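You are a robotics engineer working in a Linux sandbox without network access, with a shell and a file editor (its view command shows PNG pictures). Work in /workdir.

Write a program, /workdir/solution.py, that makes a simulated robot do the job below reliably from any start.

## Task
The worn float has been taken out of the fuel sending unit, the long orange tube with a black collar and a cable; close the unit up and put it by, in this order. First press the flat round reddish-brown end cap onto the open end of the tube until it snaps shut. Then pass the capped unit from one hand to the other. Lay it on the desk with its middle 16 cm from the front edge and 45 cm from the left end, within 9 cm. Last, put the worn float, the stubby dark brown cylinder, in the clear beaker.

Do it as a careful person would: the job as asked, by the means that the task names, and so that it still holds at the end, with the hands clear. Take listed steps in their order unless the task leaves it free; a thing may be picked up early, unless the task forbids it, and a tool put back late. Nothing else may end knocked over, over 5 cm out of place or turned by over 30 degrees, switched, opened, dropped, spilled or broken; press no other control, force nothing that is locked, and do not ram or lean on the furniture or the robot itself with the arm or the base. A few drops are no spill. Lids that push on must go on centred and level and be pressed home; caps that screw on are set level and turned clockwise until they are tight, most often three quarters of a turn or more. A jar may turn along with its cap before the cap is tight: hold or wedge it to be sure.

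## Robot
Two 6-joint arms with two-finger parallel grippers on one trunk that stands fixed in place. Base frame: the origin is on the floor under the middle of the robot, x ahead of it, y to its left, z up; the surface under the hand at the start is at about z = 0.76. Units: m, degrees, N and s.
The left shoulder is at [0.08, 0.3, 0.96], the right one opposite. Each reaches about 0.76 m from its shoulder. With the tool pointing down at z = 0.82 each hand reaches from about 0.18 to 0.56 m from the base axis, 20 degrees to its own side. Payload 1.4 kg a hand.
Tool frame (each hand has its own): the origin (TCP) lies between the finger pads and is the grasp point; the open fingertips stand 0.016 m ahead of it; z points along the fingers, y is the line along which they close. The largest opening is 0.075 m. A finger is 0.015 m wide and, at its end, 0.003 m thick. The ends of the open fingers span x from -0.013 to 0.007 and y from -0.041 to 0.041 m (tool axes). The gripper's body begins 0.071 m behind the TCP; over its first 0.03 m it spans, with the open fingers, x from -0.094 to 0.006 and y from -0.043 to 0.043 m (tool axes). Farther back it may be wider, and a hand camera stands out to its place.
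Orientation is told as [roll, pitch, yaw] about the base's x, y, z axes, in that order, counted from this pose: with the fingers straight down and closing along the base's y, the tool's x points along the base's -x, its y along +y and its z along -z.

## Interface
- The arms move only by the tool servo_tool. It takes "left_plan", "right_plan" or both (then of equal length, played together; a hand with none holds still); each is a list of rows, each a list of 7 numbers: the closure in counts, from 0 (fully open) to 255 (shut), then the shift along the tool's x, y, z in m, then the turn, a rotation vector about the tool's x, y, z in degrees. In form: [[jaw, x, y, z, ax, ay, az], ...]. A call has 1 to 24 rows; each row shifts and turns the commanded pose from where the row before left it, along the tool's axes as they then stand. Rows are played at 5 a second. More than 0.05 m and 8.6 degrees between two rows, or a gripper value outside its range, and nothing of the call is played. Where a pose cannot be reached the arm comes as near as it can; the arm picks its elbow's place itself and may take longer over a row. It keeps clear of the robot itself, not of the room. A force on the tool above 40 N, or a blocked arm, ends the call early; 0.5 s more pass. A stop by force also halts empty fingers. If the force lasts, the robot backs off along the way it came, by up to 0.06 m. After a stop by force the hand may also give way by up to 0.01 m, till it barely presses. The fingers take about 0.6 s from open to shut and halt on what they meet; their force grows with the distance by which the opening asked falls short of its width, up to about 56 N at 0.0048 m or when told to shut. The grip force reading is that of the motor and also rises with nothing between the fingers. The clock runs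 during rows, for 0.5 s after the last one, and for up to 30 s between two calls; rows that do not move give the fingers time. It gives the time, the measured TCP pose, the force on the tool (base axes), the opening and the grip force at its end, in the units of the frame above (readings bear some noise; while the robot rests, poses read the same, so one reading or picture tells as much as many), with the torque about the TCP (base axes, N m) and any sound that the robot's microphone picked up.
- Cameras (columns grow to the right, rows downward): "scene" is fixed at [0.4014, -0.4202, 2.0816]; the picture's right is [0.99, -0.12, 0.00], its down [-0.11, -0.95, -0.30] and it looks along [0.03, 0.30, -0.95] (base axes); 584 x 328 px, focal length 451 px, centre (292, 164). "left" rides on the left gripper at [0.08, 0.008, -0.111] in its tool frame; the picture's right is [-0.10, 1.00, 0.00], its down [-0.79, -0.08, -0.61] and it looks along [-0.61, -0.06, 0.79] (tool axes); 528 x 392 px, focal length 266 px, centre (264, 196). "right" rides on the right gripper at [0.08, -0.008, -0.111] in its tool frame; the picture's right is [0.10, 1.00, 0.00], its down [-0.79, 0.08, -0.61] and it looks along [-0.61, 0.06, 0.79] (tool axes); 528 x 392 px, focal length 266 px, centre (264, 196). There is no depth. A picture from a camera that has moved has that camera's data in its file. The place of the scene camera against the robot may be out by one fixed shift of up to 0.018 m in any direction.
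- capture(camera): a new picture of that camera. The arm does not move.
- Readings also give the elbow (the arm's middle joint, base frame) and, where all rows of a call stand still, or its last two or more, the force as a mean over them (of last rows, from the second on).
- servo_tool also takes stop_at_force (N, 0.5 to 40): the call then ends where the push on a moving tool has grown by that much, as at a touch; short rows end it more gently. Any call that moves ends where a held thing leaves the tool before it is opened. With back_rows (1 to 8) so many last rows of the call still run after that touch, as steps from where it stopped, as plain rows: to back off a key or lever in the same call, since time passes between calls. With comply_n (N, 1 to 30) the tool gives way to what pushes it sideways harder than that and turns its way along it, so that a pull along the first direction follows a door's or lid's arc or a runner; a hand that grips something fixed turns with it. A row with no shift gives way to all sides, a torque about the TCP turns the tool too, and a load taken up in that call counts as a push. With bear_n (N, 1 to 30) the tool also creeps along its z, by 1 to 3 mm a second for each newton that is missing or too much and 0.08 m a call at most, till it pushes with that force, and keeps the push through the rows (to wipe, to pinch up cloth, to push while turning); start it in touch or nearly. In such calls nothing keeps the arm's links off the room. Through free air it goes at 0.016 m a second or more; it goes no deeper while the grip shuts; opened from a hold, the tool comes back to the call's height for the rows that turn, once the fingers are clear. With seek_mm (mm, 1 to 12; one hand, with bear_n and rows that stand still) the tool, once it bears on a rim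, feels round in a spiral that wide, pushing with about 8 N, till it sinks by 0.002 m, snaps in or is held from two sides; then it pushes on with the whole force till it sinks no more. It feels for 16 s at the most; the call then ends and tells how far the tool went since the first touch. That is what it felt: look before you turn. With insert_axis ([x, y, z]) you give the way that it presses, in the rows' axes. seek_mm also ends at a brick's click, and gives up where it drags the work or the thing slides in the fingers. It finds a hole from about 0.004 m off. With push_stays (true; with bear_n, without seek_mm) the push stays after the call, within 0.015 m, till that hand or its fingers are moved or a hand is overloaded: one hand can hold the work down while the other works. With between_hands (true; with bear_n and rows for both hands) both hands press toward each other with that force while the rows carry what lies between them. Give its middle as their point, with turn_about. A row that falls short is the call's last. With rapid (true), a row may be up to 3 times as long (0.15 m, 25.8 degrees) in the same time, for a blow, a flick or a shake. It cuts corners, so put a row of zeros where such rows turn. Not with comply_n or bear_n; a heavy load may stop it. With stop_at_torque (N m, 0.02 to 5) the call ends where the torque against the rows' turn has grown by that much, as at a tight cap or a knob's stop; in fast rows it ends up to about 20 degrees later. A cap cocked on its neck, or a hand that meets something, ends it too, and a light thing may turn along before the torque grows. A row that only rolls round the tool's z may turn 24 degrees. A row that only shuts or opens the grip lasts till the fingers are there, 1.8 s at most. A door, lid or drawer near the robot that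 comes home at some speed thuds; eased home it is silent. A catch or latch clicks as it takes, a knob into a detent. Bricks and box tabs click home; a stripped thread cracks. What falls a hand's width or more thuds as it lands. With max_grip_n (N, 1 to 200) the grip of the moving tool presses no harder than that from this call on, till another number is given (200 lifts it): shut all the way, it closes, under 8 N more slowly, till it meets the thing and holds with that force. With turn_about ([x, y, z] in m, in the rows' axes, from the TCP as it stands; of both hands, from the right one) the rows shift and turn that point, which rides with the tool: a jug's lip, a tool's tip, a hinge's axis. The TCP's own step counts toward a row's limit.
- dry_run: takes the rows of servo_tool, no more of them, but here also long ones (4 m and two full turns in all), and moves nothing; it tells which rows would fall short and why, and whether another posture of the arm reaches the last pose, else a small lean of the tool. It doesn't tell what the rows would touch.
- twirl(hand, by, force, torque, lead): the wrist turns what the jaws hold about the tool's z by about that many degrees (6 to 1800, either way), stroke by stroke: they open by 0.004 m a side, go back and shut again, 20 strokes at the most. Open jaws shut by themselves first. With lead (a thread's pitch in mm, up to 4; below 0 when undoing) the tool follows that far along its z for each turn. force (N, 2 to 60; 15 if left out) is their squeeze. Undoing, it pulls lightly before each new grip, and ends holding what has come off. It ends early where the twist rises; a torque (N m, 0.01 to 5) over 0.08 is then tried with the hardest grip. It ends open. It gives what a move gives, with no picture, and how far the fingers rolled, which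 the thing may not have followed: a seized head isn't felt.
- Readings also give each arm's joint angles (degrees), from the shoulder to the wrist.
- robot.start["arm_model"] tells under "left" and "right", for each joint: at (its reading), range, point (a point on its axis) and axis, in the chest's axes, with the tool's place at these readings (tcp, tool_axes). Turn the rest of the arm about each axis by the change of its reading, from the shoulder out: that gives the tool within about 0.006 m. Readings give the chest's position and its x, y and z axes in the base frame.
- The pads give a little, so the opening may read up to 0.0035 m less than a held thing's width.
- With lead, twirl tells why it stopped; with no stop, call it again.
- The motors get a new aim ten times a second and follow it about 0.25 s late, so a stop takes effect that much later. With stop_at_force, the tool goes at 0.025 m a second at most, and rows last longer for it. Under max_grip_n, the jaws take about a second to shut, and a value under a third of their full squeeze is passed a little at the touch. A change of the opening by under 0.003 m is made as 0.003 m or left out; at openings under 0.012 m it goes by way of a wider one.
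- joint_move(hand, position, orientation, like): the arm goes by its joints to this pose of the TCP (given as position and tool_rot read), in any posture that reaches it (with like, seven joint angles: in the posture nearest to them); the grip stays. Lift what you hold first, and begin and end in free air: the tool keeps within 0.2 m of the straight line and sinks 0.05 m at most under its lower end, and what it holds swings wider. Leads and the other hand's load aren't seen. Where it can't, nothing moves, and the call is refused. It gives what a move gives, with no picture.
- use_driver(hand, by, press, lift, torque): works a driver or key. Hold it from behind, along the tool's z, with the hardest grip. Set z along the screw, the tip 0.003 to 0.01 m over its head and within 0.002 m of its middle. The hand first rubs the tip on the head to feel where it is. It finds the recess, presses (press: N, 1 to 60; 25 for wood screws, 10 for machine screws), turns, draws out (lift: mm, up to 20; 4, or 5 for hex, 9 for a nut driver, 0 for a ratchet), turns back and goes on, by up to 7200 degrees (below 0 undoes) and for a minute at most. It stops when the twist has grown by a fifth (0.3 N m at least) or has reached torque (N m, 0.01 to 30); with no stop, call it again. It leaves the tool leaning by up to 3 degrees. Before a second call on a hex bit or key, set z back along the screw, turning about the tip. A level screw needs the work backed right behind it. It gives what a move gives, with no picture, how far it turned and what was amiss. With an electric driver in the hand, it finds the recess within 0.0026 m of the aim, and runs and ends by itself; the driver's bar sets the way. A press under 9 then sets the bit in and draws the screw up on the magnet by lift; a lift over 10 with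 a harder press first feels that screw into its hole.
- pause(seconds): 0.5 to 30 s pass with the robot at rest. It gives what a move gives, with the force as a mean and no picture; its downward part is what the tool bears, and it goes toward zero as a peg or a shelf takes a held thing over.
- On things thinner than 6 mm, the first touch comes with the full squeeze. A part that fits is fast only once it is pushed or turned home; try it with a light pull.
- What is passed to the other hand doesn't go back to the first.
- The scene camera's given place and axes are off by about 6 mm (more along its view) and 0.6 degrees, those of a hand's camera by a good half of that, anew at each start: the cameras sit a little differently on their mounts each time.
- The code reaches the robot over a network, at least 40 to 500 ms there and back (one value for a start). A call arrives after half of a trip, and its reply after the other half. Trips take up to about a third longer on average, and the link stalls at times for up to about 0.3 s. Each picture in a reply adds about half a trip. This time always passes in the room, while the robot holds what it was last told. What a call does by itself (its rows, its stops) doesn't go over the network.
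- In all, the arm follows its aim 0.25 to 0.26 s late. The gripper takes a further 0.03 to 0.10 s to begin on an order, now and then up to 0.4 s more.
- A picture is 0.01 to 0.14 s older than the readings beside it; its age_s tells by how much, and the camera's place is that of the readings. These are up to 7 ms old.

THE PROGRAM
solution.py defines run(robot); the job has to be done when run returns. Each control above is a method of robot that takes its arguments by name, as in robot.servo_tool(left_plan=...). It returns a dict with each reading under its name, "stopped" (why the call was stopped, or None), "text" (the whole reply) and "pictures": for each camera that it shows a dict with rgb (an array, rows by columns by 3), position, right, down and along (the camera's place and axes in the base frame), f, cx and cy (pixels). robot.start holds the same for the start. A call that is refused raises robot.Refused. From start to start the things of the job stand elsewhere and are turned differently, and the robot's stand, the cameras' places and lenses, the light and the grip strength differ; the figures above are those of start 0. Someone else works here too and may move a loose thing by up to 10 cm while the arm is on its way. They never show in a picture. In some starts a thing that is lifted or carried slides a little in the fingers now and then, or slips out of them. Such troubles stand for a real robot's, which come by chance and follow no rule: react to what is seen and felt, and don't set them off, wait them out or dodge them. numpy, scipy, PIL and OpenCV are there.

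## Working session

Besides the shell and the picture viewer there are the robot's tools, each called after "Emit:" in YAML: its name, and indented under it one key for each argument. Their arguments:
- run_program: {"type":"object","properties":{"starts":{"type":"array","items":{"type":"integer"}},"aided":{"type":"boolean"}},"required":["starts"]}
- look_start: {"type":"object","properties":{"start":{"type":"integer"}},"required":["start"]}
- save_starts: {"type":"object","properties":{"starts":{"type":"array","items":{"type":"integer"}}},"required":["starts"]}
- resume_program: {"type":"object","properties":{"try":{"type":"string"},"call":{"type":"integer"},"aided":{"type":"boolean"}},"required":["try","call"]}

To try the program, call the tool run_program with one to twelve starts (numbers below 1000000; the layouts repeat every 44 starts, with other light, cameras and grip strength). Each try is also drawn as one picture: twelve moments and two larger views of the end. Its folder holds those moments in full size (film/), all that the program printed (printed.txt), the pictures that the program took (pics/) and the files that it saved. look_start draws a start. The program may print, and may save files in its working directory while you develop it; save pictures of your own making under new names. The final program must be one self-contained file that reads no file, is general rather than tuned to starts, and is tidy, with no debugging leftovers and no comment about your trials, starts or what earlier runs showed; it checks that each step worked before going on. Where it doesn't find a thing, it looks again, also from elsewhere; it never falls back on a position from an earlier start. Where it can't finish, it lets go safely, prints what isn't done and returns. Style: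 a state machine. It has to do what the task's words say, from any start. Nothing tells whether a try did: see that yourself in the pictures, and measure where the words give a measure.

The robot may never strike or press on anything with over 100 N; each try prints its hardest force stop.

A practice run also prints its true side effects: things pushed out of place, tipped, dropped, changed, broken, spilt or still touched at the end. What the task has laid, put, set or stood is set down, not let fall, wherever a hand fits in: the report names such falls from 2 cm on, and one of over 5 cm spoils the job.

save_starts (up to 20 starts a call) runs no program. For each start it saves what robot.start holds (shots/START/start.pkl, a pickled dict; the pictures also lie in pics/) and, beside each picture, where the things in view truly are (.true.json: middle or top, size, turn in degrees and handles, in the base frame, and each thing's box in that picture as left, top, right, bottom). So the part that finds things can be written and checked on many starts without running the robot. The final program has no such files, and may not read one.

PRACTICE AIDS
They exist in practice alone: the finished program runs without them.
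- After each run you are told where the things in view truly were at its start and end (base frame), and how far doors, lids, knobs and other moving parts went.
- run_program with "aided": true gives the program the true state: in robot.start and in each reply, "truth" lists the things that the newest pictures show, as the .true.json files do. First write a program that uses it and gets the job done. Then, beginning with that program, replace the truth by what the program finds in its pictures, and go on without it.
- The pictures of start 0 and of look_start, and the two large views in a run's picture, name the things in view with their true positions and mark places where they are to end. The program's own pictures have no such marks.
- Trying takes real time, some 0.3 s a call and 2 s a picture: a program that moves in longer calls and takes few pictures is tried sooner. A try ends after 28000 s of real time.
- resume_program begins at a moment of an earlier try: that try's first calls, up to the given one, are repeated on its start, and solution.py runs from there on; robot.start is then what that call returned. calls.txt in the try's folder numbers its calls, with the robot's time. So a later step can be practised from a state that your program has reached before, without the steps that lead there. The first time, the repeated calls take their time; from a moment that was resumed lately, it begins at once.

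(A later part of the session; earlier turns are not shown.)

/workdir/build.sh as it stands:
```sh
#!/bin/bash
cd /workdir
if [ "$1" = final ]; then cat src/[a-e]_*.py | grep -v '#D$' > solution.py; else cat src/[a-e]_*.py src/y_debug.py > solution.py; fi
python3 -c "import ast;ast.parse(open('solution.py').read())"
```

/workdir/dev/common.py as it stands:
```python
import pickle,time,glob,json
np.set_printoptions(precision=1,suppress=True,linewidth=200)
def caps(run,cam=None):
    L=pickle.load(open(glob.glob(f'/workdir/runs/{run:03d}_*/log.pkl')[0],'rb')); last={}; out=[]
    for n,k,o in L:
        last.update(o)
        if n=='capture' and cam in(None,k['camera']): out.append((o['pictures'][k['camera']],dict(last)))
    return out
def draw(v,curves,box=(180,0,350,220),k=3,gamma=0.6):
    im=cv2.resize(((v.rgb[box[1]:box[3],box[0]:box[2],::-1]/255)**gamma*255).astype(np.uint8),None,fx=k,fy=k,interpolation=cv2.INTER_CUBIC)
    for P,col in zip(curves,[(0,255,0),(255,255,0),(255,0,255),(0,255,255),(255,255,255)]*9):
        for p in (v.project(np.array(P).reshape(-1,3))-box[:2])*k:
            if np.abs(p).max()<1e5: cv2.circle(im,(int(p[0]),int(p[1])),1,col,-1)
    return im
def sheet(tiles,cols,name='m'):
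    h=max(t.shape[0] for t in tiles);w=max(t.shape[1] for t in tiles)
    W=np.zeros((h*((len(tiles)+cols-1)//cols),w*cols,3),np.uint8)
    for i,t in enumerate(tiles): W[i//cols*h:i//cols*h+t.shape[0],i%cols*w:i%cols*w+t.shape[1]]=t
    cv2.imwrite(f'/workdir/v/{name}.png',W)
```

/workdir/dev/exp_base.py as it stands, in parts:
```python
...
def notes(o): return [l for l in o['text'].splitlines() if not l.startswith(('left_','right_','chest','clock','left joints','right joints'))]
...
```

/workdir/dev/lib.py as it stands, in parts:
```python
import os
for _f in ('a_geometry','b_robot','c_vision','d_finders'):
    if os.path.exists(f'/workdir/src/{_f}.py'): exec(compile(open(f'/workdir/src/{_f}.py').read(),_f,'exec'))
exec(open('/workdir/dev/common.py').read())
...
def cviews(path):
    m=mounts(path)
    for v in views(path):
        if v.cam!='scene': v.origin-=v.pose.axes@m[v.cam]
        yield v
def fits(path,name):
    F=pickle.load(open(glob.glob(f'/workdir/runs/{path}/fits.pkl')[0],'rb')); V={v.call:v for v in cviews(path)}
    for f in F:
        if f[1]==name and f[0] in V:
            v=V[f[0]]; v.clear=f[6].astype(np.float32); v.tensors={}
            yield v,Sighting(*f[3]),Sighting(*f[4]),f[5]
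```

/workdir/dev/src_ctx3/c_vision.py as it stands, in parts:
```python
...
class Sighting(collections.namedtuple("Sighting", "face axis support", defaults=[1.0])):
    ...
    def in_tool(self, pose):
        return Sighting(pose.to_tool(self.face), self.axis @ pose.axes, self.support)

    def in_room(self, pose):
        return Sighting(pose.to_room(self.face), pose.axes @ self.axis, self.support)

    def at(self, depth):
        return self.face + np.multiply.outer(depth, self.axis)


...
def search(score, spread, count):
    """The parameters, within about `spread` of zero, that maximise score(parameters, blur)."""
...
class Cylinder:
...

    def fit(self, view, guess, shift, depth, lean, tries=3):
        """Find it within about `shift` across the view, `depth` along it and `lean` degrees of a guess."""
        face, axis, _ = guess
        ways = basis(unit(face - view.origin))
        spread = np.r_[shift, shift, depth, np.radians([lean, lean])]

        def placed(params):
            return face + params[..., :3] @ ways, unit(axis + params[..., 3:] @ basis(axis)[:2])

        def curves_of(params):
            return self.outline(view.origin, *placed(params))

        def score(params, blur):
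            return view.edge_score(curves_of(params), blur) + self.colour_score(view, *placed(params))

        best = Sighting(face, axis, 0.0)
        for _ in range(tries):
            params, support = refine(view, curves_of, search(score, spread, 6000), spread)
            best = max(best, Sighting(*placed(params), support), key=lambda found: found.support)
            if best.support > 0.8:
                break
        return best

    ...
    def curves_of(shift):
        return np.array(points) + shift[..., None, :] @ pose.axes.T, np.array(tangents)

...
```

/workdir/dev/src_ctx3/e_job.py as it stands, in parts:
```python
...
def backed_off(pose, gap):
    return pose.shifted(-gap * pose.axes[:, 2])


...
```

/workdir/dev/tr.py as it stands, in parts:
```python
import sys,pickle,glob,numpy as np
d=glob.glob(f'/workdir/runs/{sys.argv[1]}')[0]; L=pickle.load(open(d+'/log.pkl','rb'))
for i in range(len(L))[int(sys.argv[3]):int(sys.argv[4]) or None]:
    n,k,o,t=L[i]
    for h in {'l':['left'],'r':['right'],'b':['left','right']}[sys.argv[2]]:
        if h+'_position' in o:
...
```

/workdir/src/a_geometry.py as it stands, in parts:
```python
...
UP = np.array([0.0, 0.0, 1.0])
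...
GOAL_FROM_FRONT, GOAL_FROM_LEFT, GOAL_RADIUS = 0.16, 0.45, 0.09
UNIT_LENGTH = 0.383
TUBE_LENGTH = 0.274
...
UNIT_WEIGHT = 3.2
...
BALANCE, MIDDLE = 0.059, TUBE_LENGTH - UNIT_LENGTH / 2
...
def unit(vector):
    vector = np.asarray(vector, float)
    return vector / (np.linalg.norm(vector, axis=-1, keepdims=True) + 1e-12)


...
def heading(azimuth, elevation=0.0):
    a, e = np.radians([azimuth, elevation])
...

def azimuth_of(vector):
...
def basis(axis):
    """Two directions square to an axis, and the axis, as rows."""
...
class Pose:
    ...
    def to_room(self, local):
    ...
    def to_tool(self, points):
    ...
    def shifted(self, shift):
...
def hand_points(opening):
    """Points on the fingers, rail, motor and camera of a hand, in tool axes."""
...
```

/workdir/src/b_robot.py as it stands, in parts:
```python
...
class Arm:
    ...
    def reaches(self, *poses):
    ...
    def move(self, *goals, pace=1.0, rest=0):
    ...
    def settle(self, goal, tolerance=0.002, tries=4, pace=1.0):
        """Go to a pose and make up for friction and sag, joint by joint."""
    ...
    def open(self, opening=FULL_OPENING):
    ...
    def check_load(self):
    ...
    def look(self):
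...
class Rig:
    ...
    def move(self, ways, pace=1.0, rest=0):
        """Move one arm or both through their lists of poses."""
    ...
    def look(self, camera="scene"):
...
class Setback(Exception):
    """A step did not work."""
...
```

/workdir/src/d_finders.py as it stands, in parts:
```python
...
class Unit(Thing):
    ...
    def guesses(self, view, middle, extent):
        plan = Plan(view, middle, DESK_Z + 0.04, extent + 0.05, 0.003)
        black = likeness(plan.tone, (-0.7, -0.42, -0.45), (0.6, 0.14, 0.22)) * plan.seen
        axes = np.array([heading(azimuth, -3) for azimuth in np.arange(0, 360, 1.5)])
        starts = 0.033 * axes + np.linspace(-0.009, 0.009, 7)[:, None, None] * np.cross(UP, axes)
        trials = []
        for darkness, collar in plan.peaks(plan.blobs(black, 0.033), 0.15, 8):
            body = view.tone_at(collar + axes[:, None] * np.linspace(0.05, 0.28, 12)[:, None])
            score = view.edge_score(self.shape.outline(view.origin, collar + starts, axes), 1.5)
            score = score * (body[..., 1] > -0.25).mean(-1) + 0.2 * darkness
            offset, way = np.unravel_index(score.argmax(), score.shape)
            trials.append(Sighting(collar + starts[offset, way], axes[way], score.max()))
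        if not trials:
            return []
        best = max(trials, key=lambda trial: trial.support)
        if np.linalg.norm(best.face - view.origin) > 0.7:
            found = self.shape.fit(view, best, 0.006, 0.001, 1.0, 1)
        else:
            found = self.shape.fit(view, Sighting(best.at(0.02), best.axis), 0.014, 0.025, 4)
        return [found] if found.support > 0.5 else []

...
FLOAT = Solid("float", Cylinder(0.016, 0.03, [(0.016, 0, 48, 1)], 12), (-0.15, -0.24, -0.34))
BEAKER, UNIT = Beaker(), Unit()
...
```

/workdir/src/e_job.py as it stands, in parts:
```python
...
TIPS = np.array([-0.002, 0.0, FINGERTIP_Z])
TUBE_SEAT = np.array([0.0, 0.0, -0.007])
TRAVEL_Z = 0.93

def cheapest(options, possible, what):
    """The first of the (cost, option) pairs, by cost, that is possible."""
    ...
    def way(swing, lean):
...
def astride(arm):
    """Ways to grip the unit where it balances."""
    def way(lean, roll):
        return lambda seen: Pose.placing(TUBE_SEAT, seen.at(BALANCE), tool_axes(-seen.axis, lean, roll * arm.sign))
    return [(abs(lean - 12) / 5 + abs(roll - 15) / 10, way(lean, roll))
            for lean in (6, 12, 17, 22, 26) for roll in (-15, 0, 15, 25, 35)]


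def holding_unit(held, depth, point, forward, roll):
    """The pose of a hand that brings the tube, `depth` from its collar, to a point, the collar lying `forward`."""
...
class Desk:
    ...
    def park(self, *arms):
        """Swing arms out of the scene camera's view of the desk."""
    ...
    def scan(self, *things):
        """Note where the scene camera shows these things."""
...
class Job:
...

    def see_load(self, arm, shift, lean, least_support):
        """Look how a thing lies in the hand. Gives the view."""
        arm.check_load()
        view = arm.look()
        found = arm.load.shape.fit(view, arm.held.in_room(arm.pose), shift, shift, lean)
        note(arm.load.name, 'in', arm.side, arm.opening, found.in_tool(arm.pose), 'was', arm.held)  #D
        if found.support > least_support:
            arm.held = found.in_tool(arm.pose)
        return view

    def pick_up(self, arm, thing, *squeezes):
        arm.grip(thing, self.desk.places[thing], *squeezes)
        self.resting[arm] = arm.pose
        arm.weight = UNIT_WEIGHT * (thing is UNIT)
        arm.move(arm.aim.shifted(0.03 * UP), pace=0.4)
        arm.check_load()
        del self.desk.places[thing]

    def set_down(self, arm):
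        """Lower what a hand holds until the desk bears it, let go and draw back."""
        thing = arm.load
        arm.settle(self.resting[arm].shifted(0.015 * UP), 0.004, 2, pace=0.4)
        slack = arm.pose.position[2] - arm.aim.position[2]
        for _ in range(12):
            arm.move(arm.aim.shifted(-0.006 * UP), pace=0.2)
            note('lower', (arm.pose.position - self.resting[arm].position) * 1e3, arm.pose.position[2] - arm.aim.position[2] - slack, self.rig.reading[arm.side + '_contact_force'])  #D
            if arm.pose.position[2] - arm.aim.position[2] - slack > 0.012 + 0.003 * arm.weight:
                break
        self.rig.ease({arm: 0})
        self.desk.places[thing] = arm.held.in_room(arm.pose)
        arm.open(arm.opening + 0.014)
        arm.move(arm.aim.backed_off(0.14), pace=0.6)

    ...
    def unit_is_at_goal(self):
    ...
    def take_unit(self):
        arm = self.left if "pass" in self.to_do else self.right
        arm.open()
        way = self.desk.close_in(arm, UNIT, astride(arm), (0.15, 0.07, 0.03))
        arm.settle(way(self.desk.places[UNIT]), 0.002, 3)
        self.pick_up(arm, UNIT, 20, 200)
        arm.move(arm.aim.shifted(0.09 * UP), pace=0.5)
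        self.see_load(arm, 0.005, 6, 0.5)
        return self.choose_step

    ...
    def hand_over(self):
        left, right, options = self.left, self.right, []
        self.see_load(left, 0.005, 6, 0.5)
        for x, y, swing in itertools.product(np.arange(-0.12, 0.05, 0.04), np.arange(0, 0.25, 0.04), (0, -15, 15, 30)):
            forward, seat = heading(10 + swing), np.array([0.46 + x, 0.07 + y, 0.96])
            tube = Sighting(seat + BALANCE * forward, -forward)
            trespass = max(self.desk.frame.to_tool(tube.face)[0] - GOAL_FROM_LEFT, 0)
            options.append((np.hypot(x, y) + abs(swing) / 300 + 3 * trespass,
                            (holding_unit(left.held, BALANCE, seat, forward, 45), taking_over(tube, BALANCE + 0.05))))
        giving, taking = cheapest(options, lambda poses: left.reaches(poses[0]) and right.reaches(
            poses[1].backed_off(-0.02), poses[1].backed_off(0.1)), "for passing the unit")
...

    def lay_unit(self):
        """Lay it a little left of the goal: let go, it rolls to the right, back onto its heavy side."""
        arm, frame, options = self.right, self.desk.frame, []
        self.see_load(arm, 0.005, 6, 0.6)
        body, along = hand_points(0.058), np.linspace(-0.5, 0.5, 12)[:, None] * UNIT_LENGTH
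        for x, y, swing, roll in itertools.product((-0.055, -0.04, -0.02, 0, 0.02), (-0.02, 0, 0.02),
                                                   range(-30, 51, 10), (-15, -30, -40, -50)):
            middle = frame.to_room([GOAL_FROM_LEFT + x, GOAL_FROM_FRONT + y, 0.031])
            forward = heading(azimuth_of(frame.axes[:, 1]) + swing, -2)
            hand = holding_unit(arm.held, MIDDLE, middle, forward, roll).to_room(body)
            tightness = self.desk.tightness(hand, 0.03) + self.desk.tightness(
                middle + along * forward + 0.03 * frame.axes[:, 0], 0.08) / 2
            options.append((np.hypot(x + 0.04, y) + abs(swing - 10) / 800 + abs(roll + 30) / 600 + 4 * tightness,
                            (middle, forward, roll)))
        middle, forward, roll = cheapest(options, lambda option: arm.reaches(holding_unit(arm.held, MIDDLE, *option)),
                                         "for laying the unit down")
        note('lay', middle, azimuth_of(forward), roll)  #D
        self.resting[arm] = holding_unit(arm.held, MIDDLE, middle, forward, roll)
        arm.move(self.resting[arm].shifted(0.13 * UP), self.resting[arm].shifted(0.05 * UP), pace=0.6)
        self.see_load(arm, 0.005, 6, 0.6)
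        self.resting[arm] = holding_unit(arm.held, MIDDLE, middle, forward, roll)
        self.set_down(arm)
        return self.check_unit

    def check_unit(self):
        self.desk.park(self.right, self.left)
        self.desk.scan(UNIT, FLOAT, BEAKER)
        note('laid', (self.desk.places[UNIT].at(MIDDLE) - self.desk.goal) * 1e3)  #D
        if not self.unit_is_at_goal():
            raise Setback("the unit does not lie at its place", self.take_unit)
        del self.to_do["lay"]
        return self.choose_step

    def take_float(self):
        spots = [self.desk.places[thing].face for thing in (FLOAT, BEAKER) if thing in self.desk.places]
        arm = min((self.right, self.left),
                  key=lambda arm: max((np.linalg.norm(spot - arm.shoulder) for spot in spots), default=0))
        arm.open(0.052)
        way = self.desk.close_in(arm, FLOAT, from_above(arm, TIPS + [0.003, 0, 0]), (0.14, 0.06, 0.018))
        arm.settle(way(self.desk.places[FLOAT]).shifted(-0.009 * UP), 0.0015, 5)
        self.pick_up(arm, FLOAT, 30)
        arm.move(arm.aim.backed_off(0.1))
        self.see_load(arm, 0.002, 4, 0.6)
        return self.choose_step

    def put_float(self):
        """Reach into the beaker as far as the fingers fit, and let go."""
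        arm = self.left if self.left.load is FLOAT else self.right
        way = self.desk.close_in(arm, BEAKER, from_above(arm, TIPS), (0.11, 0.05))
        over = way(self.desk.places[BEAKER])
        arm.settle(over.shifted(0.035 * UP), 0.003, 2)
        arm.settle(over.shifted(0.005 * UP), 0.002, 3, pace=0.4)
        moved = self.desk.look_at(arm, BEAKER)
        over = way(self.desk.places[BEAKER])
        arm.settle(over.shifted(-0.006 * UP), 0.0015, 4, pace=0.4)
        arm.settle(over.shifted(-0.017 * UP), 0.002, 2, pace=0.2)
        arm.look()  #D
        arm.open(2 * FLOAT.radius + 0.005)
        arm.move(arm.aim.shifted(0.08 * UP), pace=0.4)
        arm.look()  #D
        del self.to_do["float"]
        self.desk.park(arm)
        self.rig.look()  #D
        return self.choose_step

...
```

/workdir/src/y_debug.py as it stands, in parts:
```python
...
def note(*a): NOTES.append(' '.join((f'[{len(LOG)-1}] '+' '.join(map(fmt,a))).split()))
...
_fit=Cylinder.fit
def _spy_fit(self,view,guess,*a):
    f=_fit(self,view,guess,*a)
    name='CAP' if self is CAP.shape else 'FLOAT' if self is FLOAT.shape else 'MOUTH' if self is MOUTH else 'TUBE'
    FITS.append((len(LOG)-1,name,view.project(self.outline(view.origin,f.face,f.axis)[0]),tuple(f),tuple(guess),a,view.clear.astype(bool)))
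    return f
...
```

View /workdir/v/m.png

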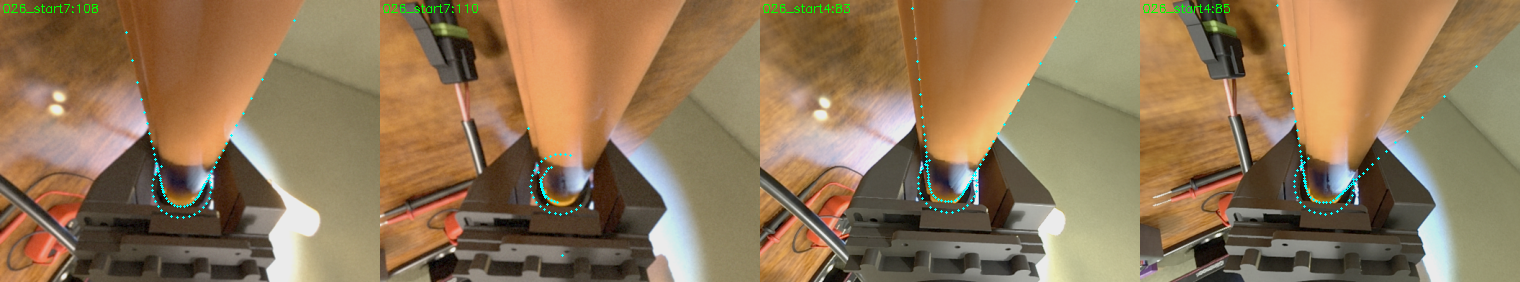

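```bash
cd /workdir && grep -n capture runs/026_start4/calls.txt | tail -4; grep -n capture runs/026_start7/calls.txt | tail -4; python3 - <<'EOF'
import pickle
for s in (4,7):
    L=pickle.load(open(f'/workdir/runs/026_start{s}/log.pkl','rb')); c=[i for i,l in enumerate(L) if l[0]=='capture'][-4:]; print(f'026_start{s}:'+','.join(map(str,c)),file=open('/tmp/a','a' if s==7 else 'w'))
EOF
python3 dev/show.py 4 60 0 460 330 1 $(cat /tmp/a); python3 dev/tr.py 026_start4 r 115 0
```

```text
118:118 220.0 s capture
121:121 224.0 s capture
124:124 228.5 s capture
126:126 233.7 s capture
146:146 215.3 s capture
153:153 223.2 s capture
156:156 226.8 s capture
158:158 230.7 s capture
115 r 1 255 [-17   1  14] [ 496.6 -115.5  894.9] 0.031 [-7 -3 -2] [23 38 74 48 90  0]
116 r 1 255 [-7  1 -8] [ 499.4 -113.   898.6] 0.031 [ 2  1 -1] [23 38 73 48 90  0]
117 r 4 255 [20 -2 38] [ 497.1 -113.8  868.4] 0.031 [0 0 1] [23 39 78 42 90  0]
119 r 1 255 [ 3 -3  8] [ 498.5 -115.   859.2] 0.031 [1 0 2] [23 39 79 41 90  0]
120 r 2 255 [ 4  1 10] [ 497.8 -115.1  848. ] 0.031 [1 1 2] [23 40 81 38 90  0]
122 r 1 129 [0 0 0] [ 497.8 -115.1  847.9] 0.037 [0 0 2] [23 40 81 38 90  0]
123 r 6 129 [-28   0 -75] [ 494.9 -117.3  912. ] 0.037 [-2 -1 -3] [23 38 69 54 90  0]
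125 r 16 129 [ 137 -430 -103] [ 220.6 -527.3  960.9] 0.037 [-2  4 -2] [-55  11  97  72  90   0]
```

View /workdir/v/m.png

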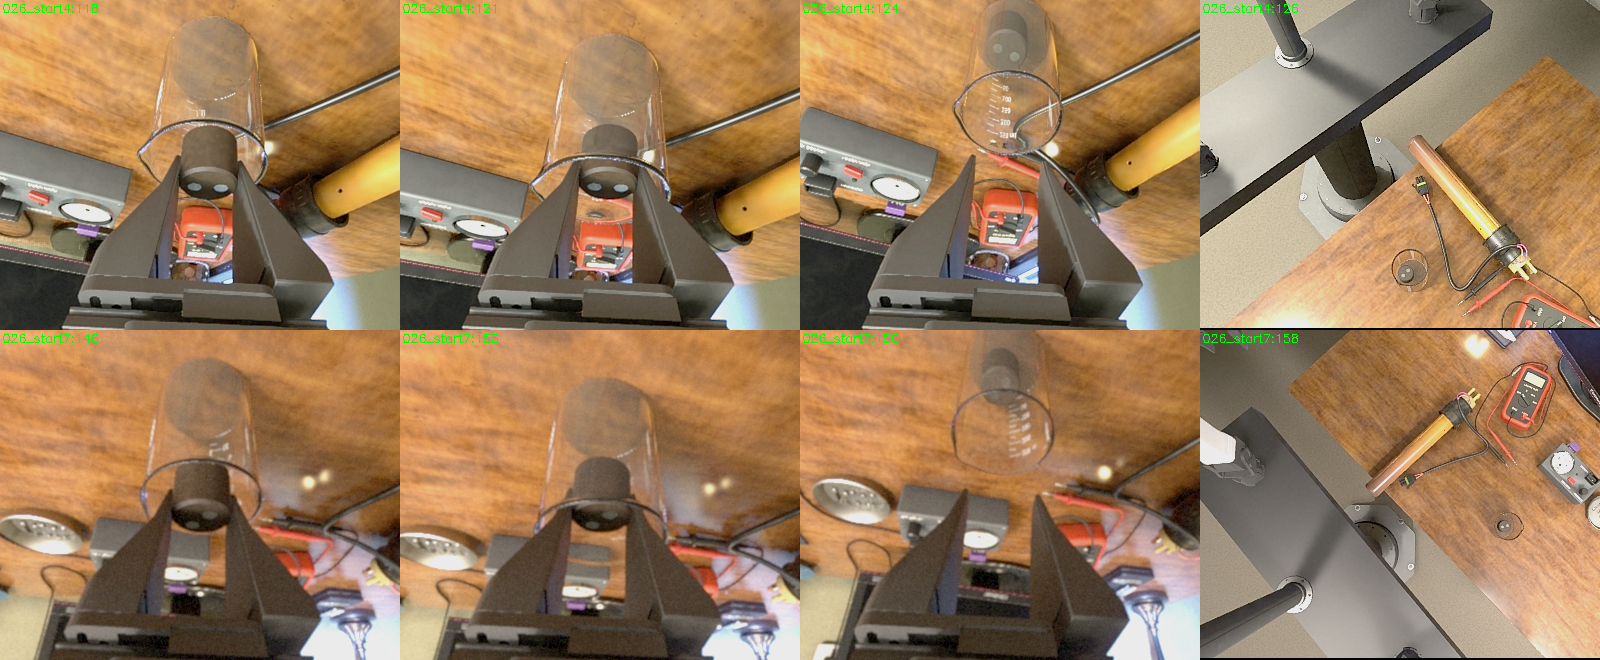

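```bash
cd /workdir && cat > dev/ed.py <<'EOF'
def sub(f,a,b):
    p='/workdir/src/'+{'a':'a_geometry','b':'b_robot','c':'c_vision','d':'d_finders','e':'e_job','y':'y_debug'}[f]+'.py'
    s=open(p).read()
    assert s.count(a)==1,(s.count(a),a)
    open(p,'w').write(s.replace(a,b))
def span(f,a,z,b):
    p='/workdir/src/'+{'a':'a_geometry','b':'b_robot','c':'c_vision','d':'d_finders','e':'e_job','y':'y_debug'}[f]+'.py'
    s=open(p).read()
    assert s.count(a)==1,(s.count(a),a)
    i=s.index(a); j=s.index(z,i) if z else len(s)
    open(p,'w').write(s[:i]+b+s[j:])
EOF
python3 - <<'EOF'
exec(open('/workdir/dev/ed.py').read())
span('c','    def fit(self, view, guess, shift','        def curves_of(params):\n            return self.outline','''    def fit(self, view, guess, shift, depth, lean, tries=3, pivot=0.0):
        """Find it within about `shift` across the view and `depth` along it of a guess, and leaning from that by
        about `lean` degrees round the point that lies `pivot` behind its face."""
        face, axis, _ = guess
        ways = basis(unit(guess.at(pivot) - view.origin))
        spread = np.r_[shift, shift, depth, np.radians([lean, lean])]

        def placed(params):
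            leaning = unit(axis + params[..., 3:] @ basis(axis)[:2])
            return guess.at(pivot) + params[..., :3] @ ways - pivot * leaning, leaning

''')
sub('y','def _spy_fit(self,view,guess,*a):\n    f=_fit(self,view,guess,*a)','def _spy_fit(self,view,guess,*a,**k):\n    f=_fit(self,view,guess,*a,**k)')
EOF
cat > dev/t11.py <<'EOF'
exec(open('/workdir/dev/lib.py').read())
import sys
for run in ['026_start4','026_start7','023_start0']+[f'024_start{s}' for s in (1,2,3,5,6,8)]:
    V=[v for v in cviews(run)]
    for v,f,g,a in fits(run,'TUBE'):
        if v.cam=='scene' or v.opening>0.05: continue
        h=g.in_tool(v.pose); pv=-h.face@h.axis
        out=f'{run} {v.call} {v.cam[0]} {v.tag:10s} guess {(h.at(pv)*1e3).round(1)} {np.degrees(h.axis[1:]).round(1)}'
        for k in range(2):
            n=UNIT.shape.fit(v,g,0.002,0.002,3,2,pivot=pv).in_tool(v.pose)
            out+=f' | {(n.at(pv)*1e3).round(1)} {np.degrees(n.axis[1:]).round(1)} {n.support:.2f}'
        print(' '.join(out.split()))
EOF
python3 dev/t11.py
```

```text
026_start4 37 l take_unit guess [-1.5 0.3 -6.8] [ 0. -12.4] | [-2. -0.4 -6.8] [ -0. -12.1] 0.66 | [-2. -0.4 -6.8] [ -0. -12.1] 0.66
026_start4 66 l hand_over guess [-1.5 -0.2 -6.9] [ 0. -12.2] | [-1.4 -0.7 -4.9] [-0.3 -5.7] 0.53 | [-1.4 -0.7 -4.9] [-0.3 -5.7] 0.53
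026_start4 71 l hand_over guess [-0.2 -1.3 -2.2] [-0.3 -5.5] | [-0.6 -1.5 -2.5] [-0.3 -5.3] 0.57 | [-0.6 -1.5 -2.5] [-0.3 -5.3] 0.57
026_start4 83 r lay_unit guess [-2.6 0.7 -6.5] [ -0.1 -21.4] | [-3.3 2.2 -9.3] [ 0.2 -21.9] 0.61 | [-3.3 2.2 -9.3] [ 0.2 -21.9] 0.61
026_start4 85 r lay_unit guess [-3.3 3.4 -7.4] [ -0.9 -23.6] | [-3.9 4.2 -8.6] [ 1.6 -22.1] 0.44 | [-3.9 4.2 -8.6] [ 1.6 -22.1] 0.43
026_start7 51 l take_unit guess [-1.7 0.4 -7.7] [ -0.1 -12.2] | [-1.2 -1.1 -6.3] [ -0.6 -10.6] 0.57 | [-1.4 -0.6 -7.5] [ 0. -12.] 0.53
026_start7 87 l hand_over guess [-1.1 -1.2 -5.5] [ -0.3 -11.2] | [-1.3 -1. -4.5] [ 0.5 -4.6] 0.47 | [-1.4 -1. -4.5] [ 0.5 -4.6] 0.48
026_start7 92 l hand_over guess [-0.1 -1.9 -1.1] [ 0.7 -4.9] | [-0.9 -2.2 -1.5] [ 0.6 -4.3] 0.51 | [-0.9 -2.4 -0.6] [ 0.3 -3.4] 0.41
026_start7 108 r lay_unit guess [-2.2 0.4 -5.4] [ -0.3 -21.6] | [-3.2 1.1 -8.6] [ -0.2 -22.7] 0.75 | [-3.2 1.1 -8.6] [ -0.2 -22.7] 0.75
026_start7 110 r lay_unit guess [ -4.7 0.3 -10.1] [ -1. -24.1] | [ -4.6 -0.1 -10.7] [ -1. -24.] 0.87 | [ -4.6 -0.1 -10.7] [ -1. -24.] 0.87
023_start0 34 l take_unit guess [-1.8 1.1 -8.6] [ 0.1 -12. ] | [-1.8 -0.7 -8. ] [ -0.1 -11.9] 0.48 | [-1.7 -0.7 -8. ] [ -0.1 -11.9] 0.50
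023_start0 37 l brace_unit guess [-1.7 -0.7 -8. ] [ -0.1 -11.9] | [-1.1 -0.5 -6.4] [ 0.2 -7.5] 0.48 | [-1.1 -0.5 -6.4] [ 0.2 -7.5] 0.48
023_start0 68 l hand_over guess [ 0.3 -1.7 1.7] [-0. -8.6] | [-0.1 -2.2 -1.7] [ 0.2 -6.1] 0.56 | [ 0.8 -2.6 -1. ] [ 0.5 -7.1] 0.48
023_start0 70 l hand_over guess [-0.2 -2.3 -1.9] [ 0.2 -6. ] | [-1.1 -1.8 -2.8] [ 0. -4.8] 0.50 | [-1.1 -1.8 -2.8] [ 0. -4.8] 0.50
023_start0 85 r lay_unit guess [-2.6 0.2 -6.3] [ 0.2 -21.6] | [-3.6 1.2 -9.4] [ -0.3 -24. ] 0.81 | [-3.6 1.2 -9.4] [ -0.3 -24. ] 0.81
023_start0 87 r lay_unit guess [ -5.2 0.1 -10.7] [ -1. -25.1] | [ -5.1 0.1 -10.9] [ -1. -25.1] 0.92 | [ -5.2 0.1 -10.9] [ -1. -25.1] 0.92
024_start1 34 l take_unit guess [-1.7 -1.1 -7.3] [ -0.6 -12.7] | [-2.4 -0.1 -7.1] [ -0.6 -12.6] 0.66 | [-2.4 -0.1 -7.1] [ -0.6 -12.6] 0.66
024_start1 37 l brace_unit guess [-1.6 -0.1 -7.2] [ -0.6 -12.7] | [-1.9 -0.1 -6. ] [ 0.1 -7.3] 0.54 | [-1.9 -0.1 -6. ] [ 0.1 -7.3] 0.54
024_start1 73 l hand_over guess [-0.8 -0.1 -5.9] [ 0.1 -7.5] | [-0.8 -0.4 -5.2] [ 0.1 -5.9] 0.54 | [-0.8 -0.4 -5.2] [ 0.1 -5.9] 0.54
024_start1 75 l hand_over guess [-0.3 -0.8 -3.8] [-0.1 -5.1] | [-0.4 -0.7 -5.4] [ 0.3 -6. ] 0.54 | [-0.4 -0.7 -5.4] [ 0.3 -6. ] 0.53
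024_start1 89 r lay_unit guess [-2.7 -0.9 -6.8] [ 0.4 -21.1] | [ -3.6 -0.2 -10.9] [ -0.4 -22.7] 0.85 | [ -3.5 -0.3 -10.9] [ -0.4 -22.7] 0.85
024_start1 91 r lay_unit guess [-17.6 5.8 -23.9] [ 3.8 -33.3] | [-16.6 4.5 -22.3] [ 3.1 -32.3] 0.76 | [-17.5 6.2 -24.2] [ 3.9 -33.3] 0.82
024_start2 33 l take_unit guess [-1.5 -0.6 -6.7] [ -0.1 -12.4] | [-2.2 -0.7 -7.8] [ -0.1 -11.6] 0.50 | [-2.2 -0.7 -7.8] [ -0.1 -11.6] 0.50
024_start2 36 l brace_unit guess [-1.6 -0.7 -7.8] [ -0.1 -11.7] | [-1.7 -0.6 -5.3] [ 0.3 -6.8] 0.42 | [-1.7 -0.6 -5.3] [ 0.3 -6.8] 0.42
024_start2 60 l hand_over guess [-0.2 -1.6 -2.5] [-0.3 -5.3] | [-0.6 -1.6 -2. ] [-0.2 -3.6] 0.56 | [-0.6 -1.6 -2. ] [-0.2 -3.6] 0.56
024_start2 62 l hand_over guess [-0.1 -1.6 -1.8] [-0.1 -3.8] | [-0.2 -1.5 -1.8] [-0.3 -3.5] 0.57 | [-0.2 -1.5 -1.8] [-0.3 -3.5] 0.57
024_start2 76 r lay_unit guess [-2.5 -1.1 -6.2] [ 0.4 -21.7] | [-1.7 0.6 -7.4] [ 0.4 -21.5] 0.93 | [-1.7 0.6 -7.4] [ 0.4 -21.5] 0.93
024_start2 78 r lay_unit guess [-2.8 0.6 -7. ] [ 0.4 -21.5] | [-3.9 0.3 -9. ] [ 0.5 -27.2] 0.90 | [-3.9 0.3 -9. ] [ 0.5 -27.2] 0.90
024_start3 30 l take_unit guess [-1.3 0.2 -5.9] [ -0. -12.4] | [-0.7 -0.4 -7. ] [ -0.3 -15.1] 0.73 | [-0.7 -0.4 -7. ] [ -0.3 -15.1] 0.73
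024_start3 33 l brace_unit guess [-1.9 -0.3 -6.8] [ -0.3 -15. ] | [-2. -0.9 -7.2] [ 0.7 -10.8] 0.50 | [-2.8 -0.4 -8.6] [ 0. -9.2] 0.48
024_start3 61 l hand_over guess [-0.9 -1.6 -5.7] [ 0.1 -9.3] | [-1.3 -1.4 -5.7] [-0.1 -7. ] 0.47 | [-1.3 -1.4 -5.7] [-0.1 -7. ] 0.47
024_start3 63 l hand_over guess [-0.9 -1.6 -5.7] [ 0.1 -9.3] | [-0. -1.5 -6.7] [ -0.4 -10.7] 0.39 | [-0.1 -1.5 -6.8] [ -0.4 -10.8] 0.39
024_start3 78 r lay_unit guess [-2.6 -0.6 -6.6] [ 0.2 -21.3] | [ 0.4 0. -4.9] [ -0.3 -21.3] 0.91 | [ 0.4 0. -4.9] [ -0.3 -21.3] 0.91
024_start3 80 r lay_unit guess [-12.3 -1. -19. ] [ -1.1 -31. ] | [-12.2 -0.9 -19. ] [ -1.1 -31.1] 0.76 | [-12.5 -1.5 -19. ] [ -1.4 -31.1] 0.84
024_start5 33 l take_unit guess [-1.6 0.1 -7.3] [ -0.7 -12.5] | [-2.2 -0.7 -7.2] [ -0.8 -12.1] 0.57 | [-2.2 -0.7 -7.2] [ -0.8 -12.1] 0.57
024_start5 36 l brace_unit guess [-1.6 -0.8 -7.2] [ -0.8 -12.2] | [-1.5 -0.2 -5.5] [-0.1 -8.2] 0.53 | [-1.5 -0.2 -5.5] [-0.1 -8.2] 0.53
024_start5 59 l hand_over guess [-0.4 -1.1 -2.8] [-0.2 -8.1] | [-0.7 -0.9 -2. ] [ 0.1 -6.1] 0.63 | [-0.7 -0.9 -2. ] [ 0.1 -6.1] 0.63
024_start5 61 l hand_over guess [-0.2 -1. -2. ] [ 0.1 -6.1] | [-0.5 -0.7 -4.2] [ 0.4 -6.9] 0.51 | [-0.4 -1.4 -2.2] [ 0.1 -5.9] 0.54
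024_start5 75 r lay_unit guess [-2.6 -0. -6.6] [ 0.4 -21.3] | [-1.1 0.2 -4.7] [ 0.4 -22.3] 0.77 | [-1. 0.2 -4.7] [ 0.4 -22.3] 0.77
024_start5 77 r lay_unit guess [-1.8 0.3 -4.3] [ 0.4 -22.3] | [-1.4 0.3 -4.8] [ 0.4 -22.6] 0.76 | [-1.3 0.3 -4.8] [ 0.4 -22.6] 0.76
024_start6 32 l take_unit guess [-1.6 0.2 -7.2] [ 0.1 -12.2] | [-1. -0.2 -7.4] [ 0.1 -12.5] 0.66 | [-1. -0.2 -7.4] [ 0.1 -12.5] 0.66
024_start6 35 l brace_unit guess [-1.6 -0.1 -7.4] [ 0.1 -12.4] | [-1.2 0.2 -4.3] [ 0.2 -4.5] 0.57 | [-1.2 0.2 -4.3] [ 0.2 -4.5] 0.57
024_start6 62 l hand_over guess [-0.3 0.2 -4.3] [ 0.2 -4.5] | [ 0.2 -0.1 -4. ] [ 0.3 -2.9] 0.56 | [ 0.2 -0.1 -4. ] [ 0.3 -2.9] 0.56
024_start6 64 l hand_over guess [-0.2 -0. -4.1] [ 0.2 -2.7] | [ 0. -0.4 -4.2] [ 0.1 -2.4] 0.53 | [ 0. -0.4 -4.2] [ 0.1 -2.4] 0.53
024_start6 79 r lay_unit guess [-2.3 -0.2 -5.8] [ 0.7 -21.4] | [-3. 0.1 -8.3] [ 0.5 -21. ] 0.79 | [-3. 0.1 -8.3] [ 0.5 -21. ] 0.79
024_start6 81 r lay_unit guess [-3.2 0.1 -8.2] [ 0.5 -21. ] | [-3.9 0.7 -7.6] [ 0.5 -21. ] 0.91 | [-3.9 0.7 -7.6] [ 0.5 -21. ] 0.91
024_start8 32 l take_unit guess [-1.7 1.8 -7.5] [ -0.6 -12.6] | [-1.2 -0.7 -7.5] [ -0.6 -12.4] 0.67 | [-1.2 -0.7 -7.5] [ -0.6 -12.4] 0.67
024_start8 35 l brace_unit guess [-1.7 -0.6 -7.5] [ -0.6 -12.4] | [-2. -0.1 -4.6] [-0.2 -5.2] 0.58 | [-2. -0.1 -4.6] [-0.2 -5.2] 0.58
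024_start8 66 l hand_over guess [-0.4 -0.2 -4.6] [-0.2 -5.4] | [-0.4 -0.5 -5. ] [ 0.1 -3.4] 0.53 | [-0.4 -0.5 -5. ] [ 0.1 -3.4] 0.53
024_start8 68 l hand_over guess [-0.1 -1.3 -2.4] [-0.1 -2.7] | [-0.7 -1.8 -7.2] [-0.1 -3.1] 0.48 | [-0.7 -1.8 -7.2] [-0.1 -3.1] 0.48
024_start8 81 r lay_unit guess [-2.5 0.1 -6.2] [ 0. -21.6] | [-1.6 -0.4 -8.2] [ -0.3 -22.4] 0.85 | [-1.6 -0.4 -8.2] [ -0.3 -22.4] 0.85
024_start8 83 r lay_unit guess [-3.2 -0.4 -7.6] [ -0.3 -22.4] | [-3.5 -0.1 -9.6] [ -0. -28.5] 0.91 | [-3.5 -0.1 -9.6] [ -0. -28.5] 0.91
```

```bash
cd /workdir && python3 - <<'EOF'
exec(open('/workdir/dev/ed.py').read())
sub('e','TUBE_SEAT = np.array([0.0, 0.0, -0.007])\n','TUBE_SEAT = np.array([0.0, 0.0, -0.005])\nSHOULDER_PLATE_X = 0.21\n')
sub('e','''    return [(abs(lean - 12) / 5 + abs(roll - 15) / 10, way(lean, roll))
            for lean in (6, 12, 17, 22, 26) for roll in (-15, 0, 15, 25, 35)]''','''    return [(abs(lean - 12) / 5 + abs(roll - 6) / 10, way(lean, roll))
            for lean in (0, 6, 12, 17, 22, 26) for roll in (-10, 0, 6, 12)]''')
span('e','    def see_load(self','        note(arm.load.name','''    def see_load(self, arm, shift, lean, least_support):
        """Look how a thing lies in the hand, as it may have slid or swivelled between the pads. Gives the view."""
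        arm.check_load()
        view, pads = arm.look(), -arm.held.face @ arm.held.axis
        found = arm.load.shape.fit(view, arm.held.in_room(arm.pose), shift, shift, lean, pivot=max(pads, 0))
''')
sub('e','''        arm.weight = UNIT_WEIGHT * (thing is UNIT)
        arm.move(arm.aim.shifted(0.03 * UP), pace=0.4)
''','''        if thing is UNIT:
            arm.weight = UNIT_WEIGHT
            overhung = SHOULDER_PLATE_X - self.desk.places[UNIT].at(TUBE_LENGTH)[0]
            if overhung > 0:
                arm.move(arm.aim.shifted([overhung, 0, 0.004]), pace=0.3)
        arm.move(arm.aim.shifted(0.03 * UP), pace=0.4)
''')
sub('e','> 0.012 + 0.003 * arm.weight','> 0.009 + 0.002 * arm.weight')
sub('e','''        arm.settle(way(self.desk.places[UNIT]), 0.002, 3)
''','''        arm.settle(way(self.desk.places[UNIT]), 0.002, 3, pace=0.3)
''')
s=open('/workdir/src/e_job.py').read()
s=s.replace('self.see_load(arm, 0.005, 6, 0.5)','self.see_load(arm, 0.003, 3, 0.4)').replace('self.see_load(left, 0.005, 6, 0.5)','self.see_load(left, 0.003, 4, 0.4)')
open('/workdir/src/e_job.py','w').write(s)
span('e','    def lay_unit(self):','    def take_float','''    def lay_unit(self):
        """Lay it collar first, a little left of the goal: let go, it may roll to the right onto its heavy side."""
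        arm, frame, options = self.right, self.desk.frame, []
        body, along = hand_points(0.058), np.linspace(-0.5, 0.5, 12)[:, None] * UNIT_LENGTH
        for x, y, swing, roll in itertools.product((-0.04, -0.025, 0, 0.025, 0.045), (-0.02, 0, 0.02),
                                                   range(-60, 51, 10), (-12, -25, -35, -45)):
            middle = frame.to_room([GOAL_FROM_LEFT + x, GOAL_FROM_FRONT + y, 0.031])
            forward = heading(azimuth_of(frame.axes[:, 1]) + swing, -3)
            hand = holding_unit(arm.held, MIDDLE, middle, forward, roll).to_room(body)
            tube_and_cable = middle + along * forward + 0.03 * frame.axes[:, 0]
            tightness = self.desk.tightness(hand, 0.03) + self.desk.tightness(tube_and_cable, 0.08) / 2
            options.append((np.hypot(x + 0.025, y) + abs(swing - 10) / 800 + abs(roll + 25) / 600 + 4 * tightness,
                            (middle, forward, roll)))
        lying = cheapest(options, lambda lying: arm.reaches(holding_unit(arm.held, MIDDLE, *lying)),
                         "for laying the unit down")
        note('lay', frame.to_tool(lying[0]), azimuth_of(lying[1]), lying[2])  #D
        self.resting[arm] = holding_unit(arm.held, MIDDLE, *lying)
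        arm.move(self.resting[arm].shifted(0.13 * UP), self.resting[arm].shifted(0.05 * UP), pace=0.6)
        self.see_load(arm, 0.002, 3, 0.6)
        self.resting[arm] = holding_unit(arm.held, MIDDLE, *lying)
        self.set_down(arm)
        return self.check_unit

    def check_unit(self):
        self.desk.park(self.right, self.left)
        self.desk.scan(UNIT, FLOAT, BEAKER)
        note('laid', (self.desk.places[UNIT].at(MIDDLE) - self.desk.goal) * 1e3)  #D
        if not self.unit_is_at_goal():
            raise Setback("the unit does not lie at its place", self.take_unit)
        del self.to_do["lay"]
        return self.choose_step

''')
sub('d','return [found] if found.support > 0.5 else []','return [found] if found.support > 0.35 else []')
sub('e','''                    self.set_down(arm)
                self.desk.park(arm)''','''                    self.set_down(arm)
            with contextlib.suppress(Setback):
                arm.open()
                self.desk.park(arm)''')
sub('e','''        arm.move(arm.aim.shifted(0.08 * UP), pace=0.4)
        arm.look()  #D
''','''        arm.move(arm.aim.shifted(0.035 * UP), pace=0.3)
        arm.move(over.backed_off(0.09))
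        arm.look()  #D
''')
EOF
./build.sh; cat > dev/sum.py <<'EOF'
import sys,glob,re
for d in sorted(glob.glob(f'/workdir/runs/{sys.argv[1]}_*'),key=lambda d:int(d.split('start')[1])):
    N=open(d+'/notes.txt').read().splitlines(); out=[]
    for i,l in enumerate(N):
        if 'SETBACK' in l or 'REFUSED' in l or ('TEXT' in l and 'heard: snap' not in l): out.append(l[:150])
        if 'push' in l and 'snap' in l: out.append('snap@'+l.split()[2])
        if ' close ' in l:
            m=re.search(r'(\d\.\d\d)> \[(.*)\]',l)
            if not m: out.append(l)
            else:
                v=[float(x) for x in m[2].split()]
                if sum(x*x for x in v)**.5>30 or float(m[1])<(0.6 if 'beaker' in l else 0.72): out.append(' '.join(l.split()[:3])+f' {m[1]} {[round(x) for x in v]}')
        if ' mouth ' in l and float(re.search(r'(\d\.\d\d)> ',l)[1])<0.75: out.append(l.split()[0]+'mouth'+re.search(r'(\d\.\d\d)> ',l)[1])
        if ' laid ' in l: out.append(l.split(' ',1)[1])
    print(d.split('/')[-1],'; '.join(out))
EOF
```

```text
(no output)
```

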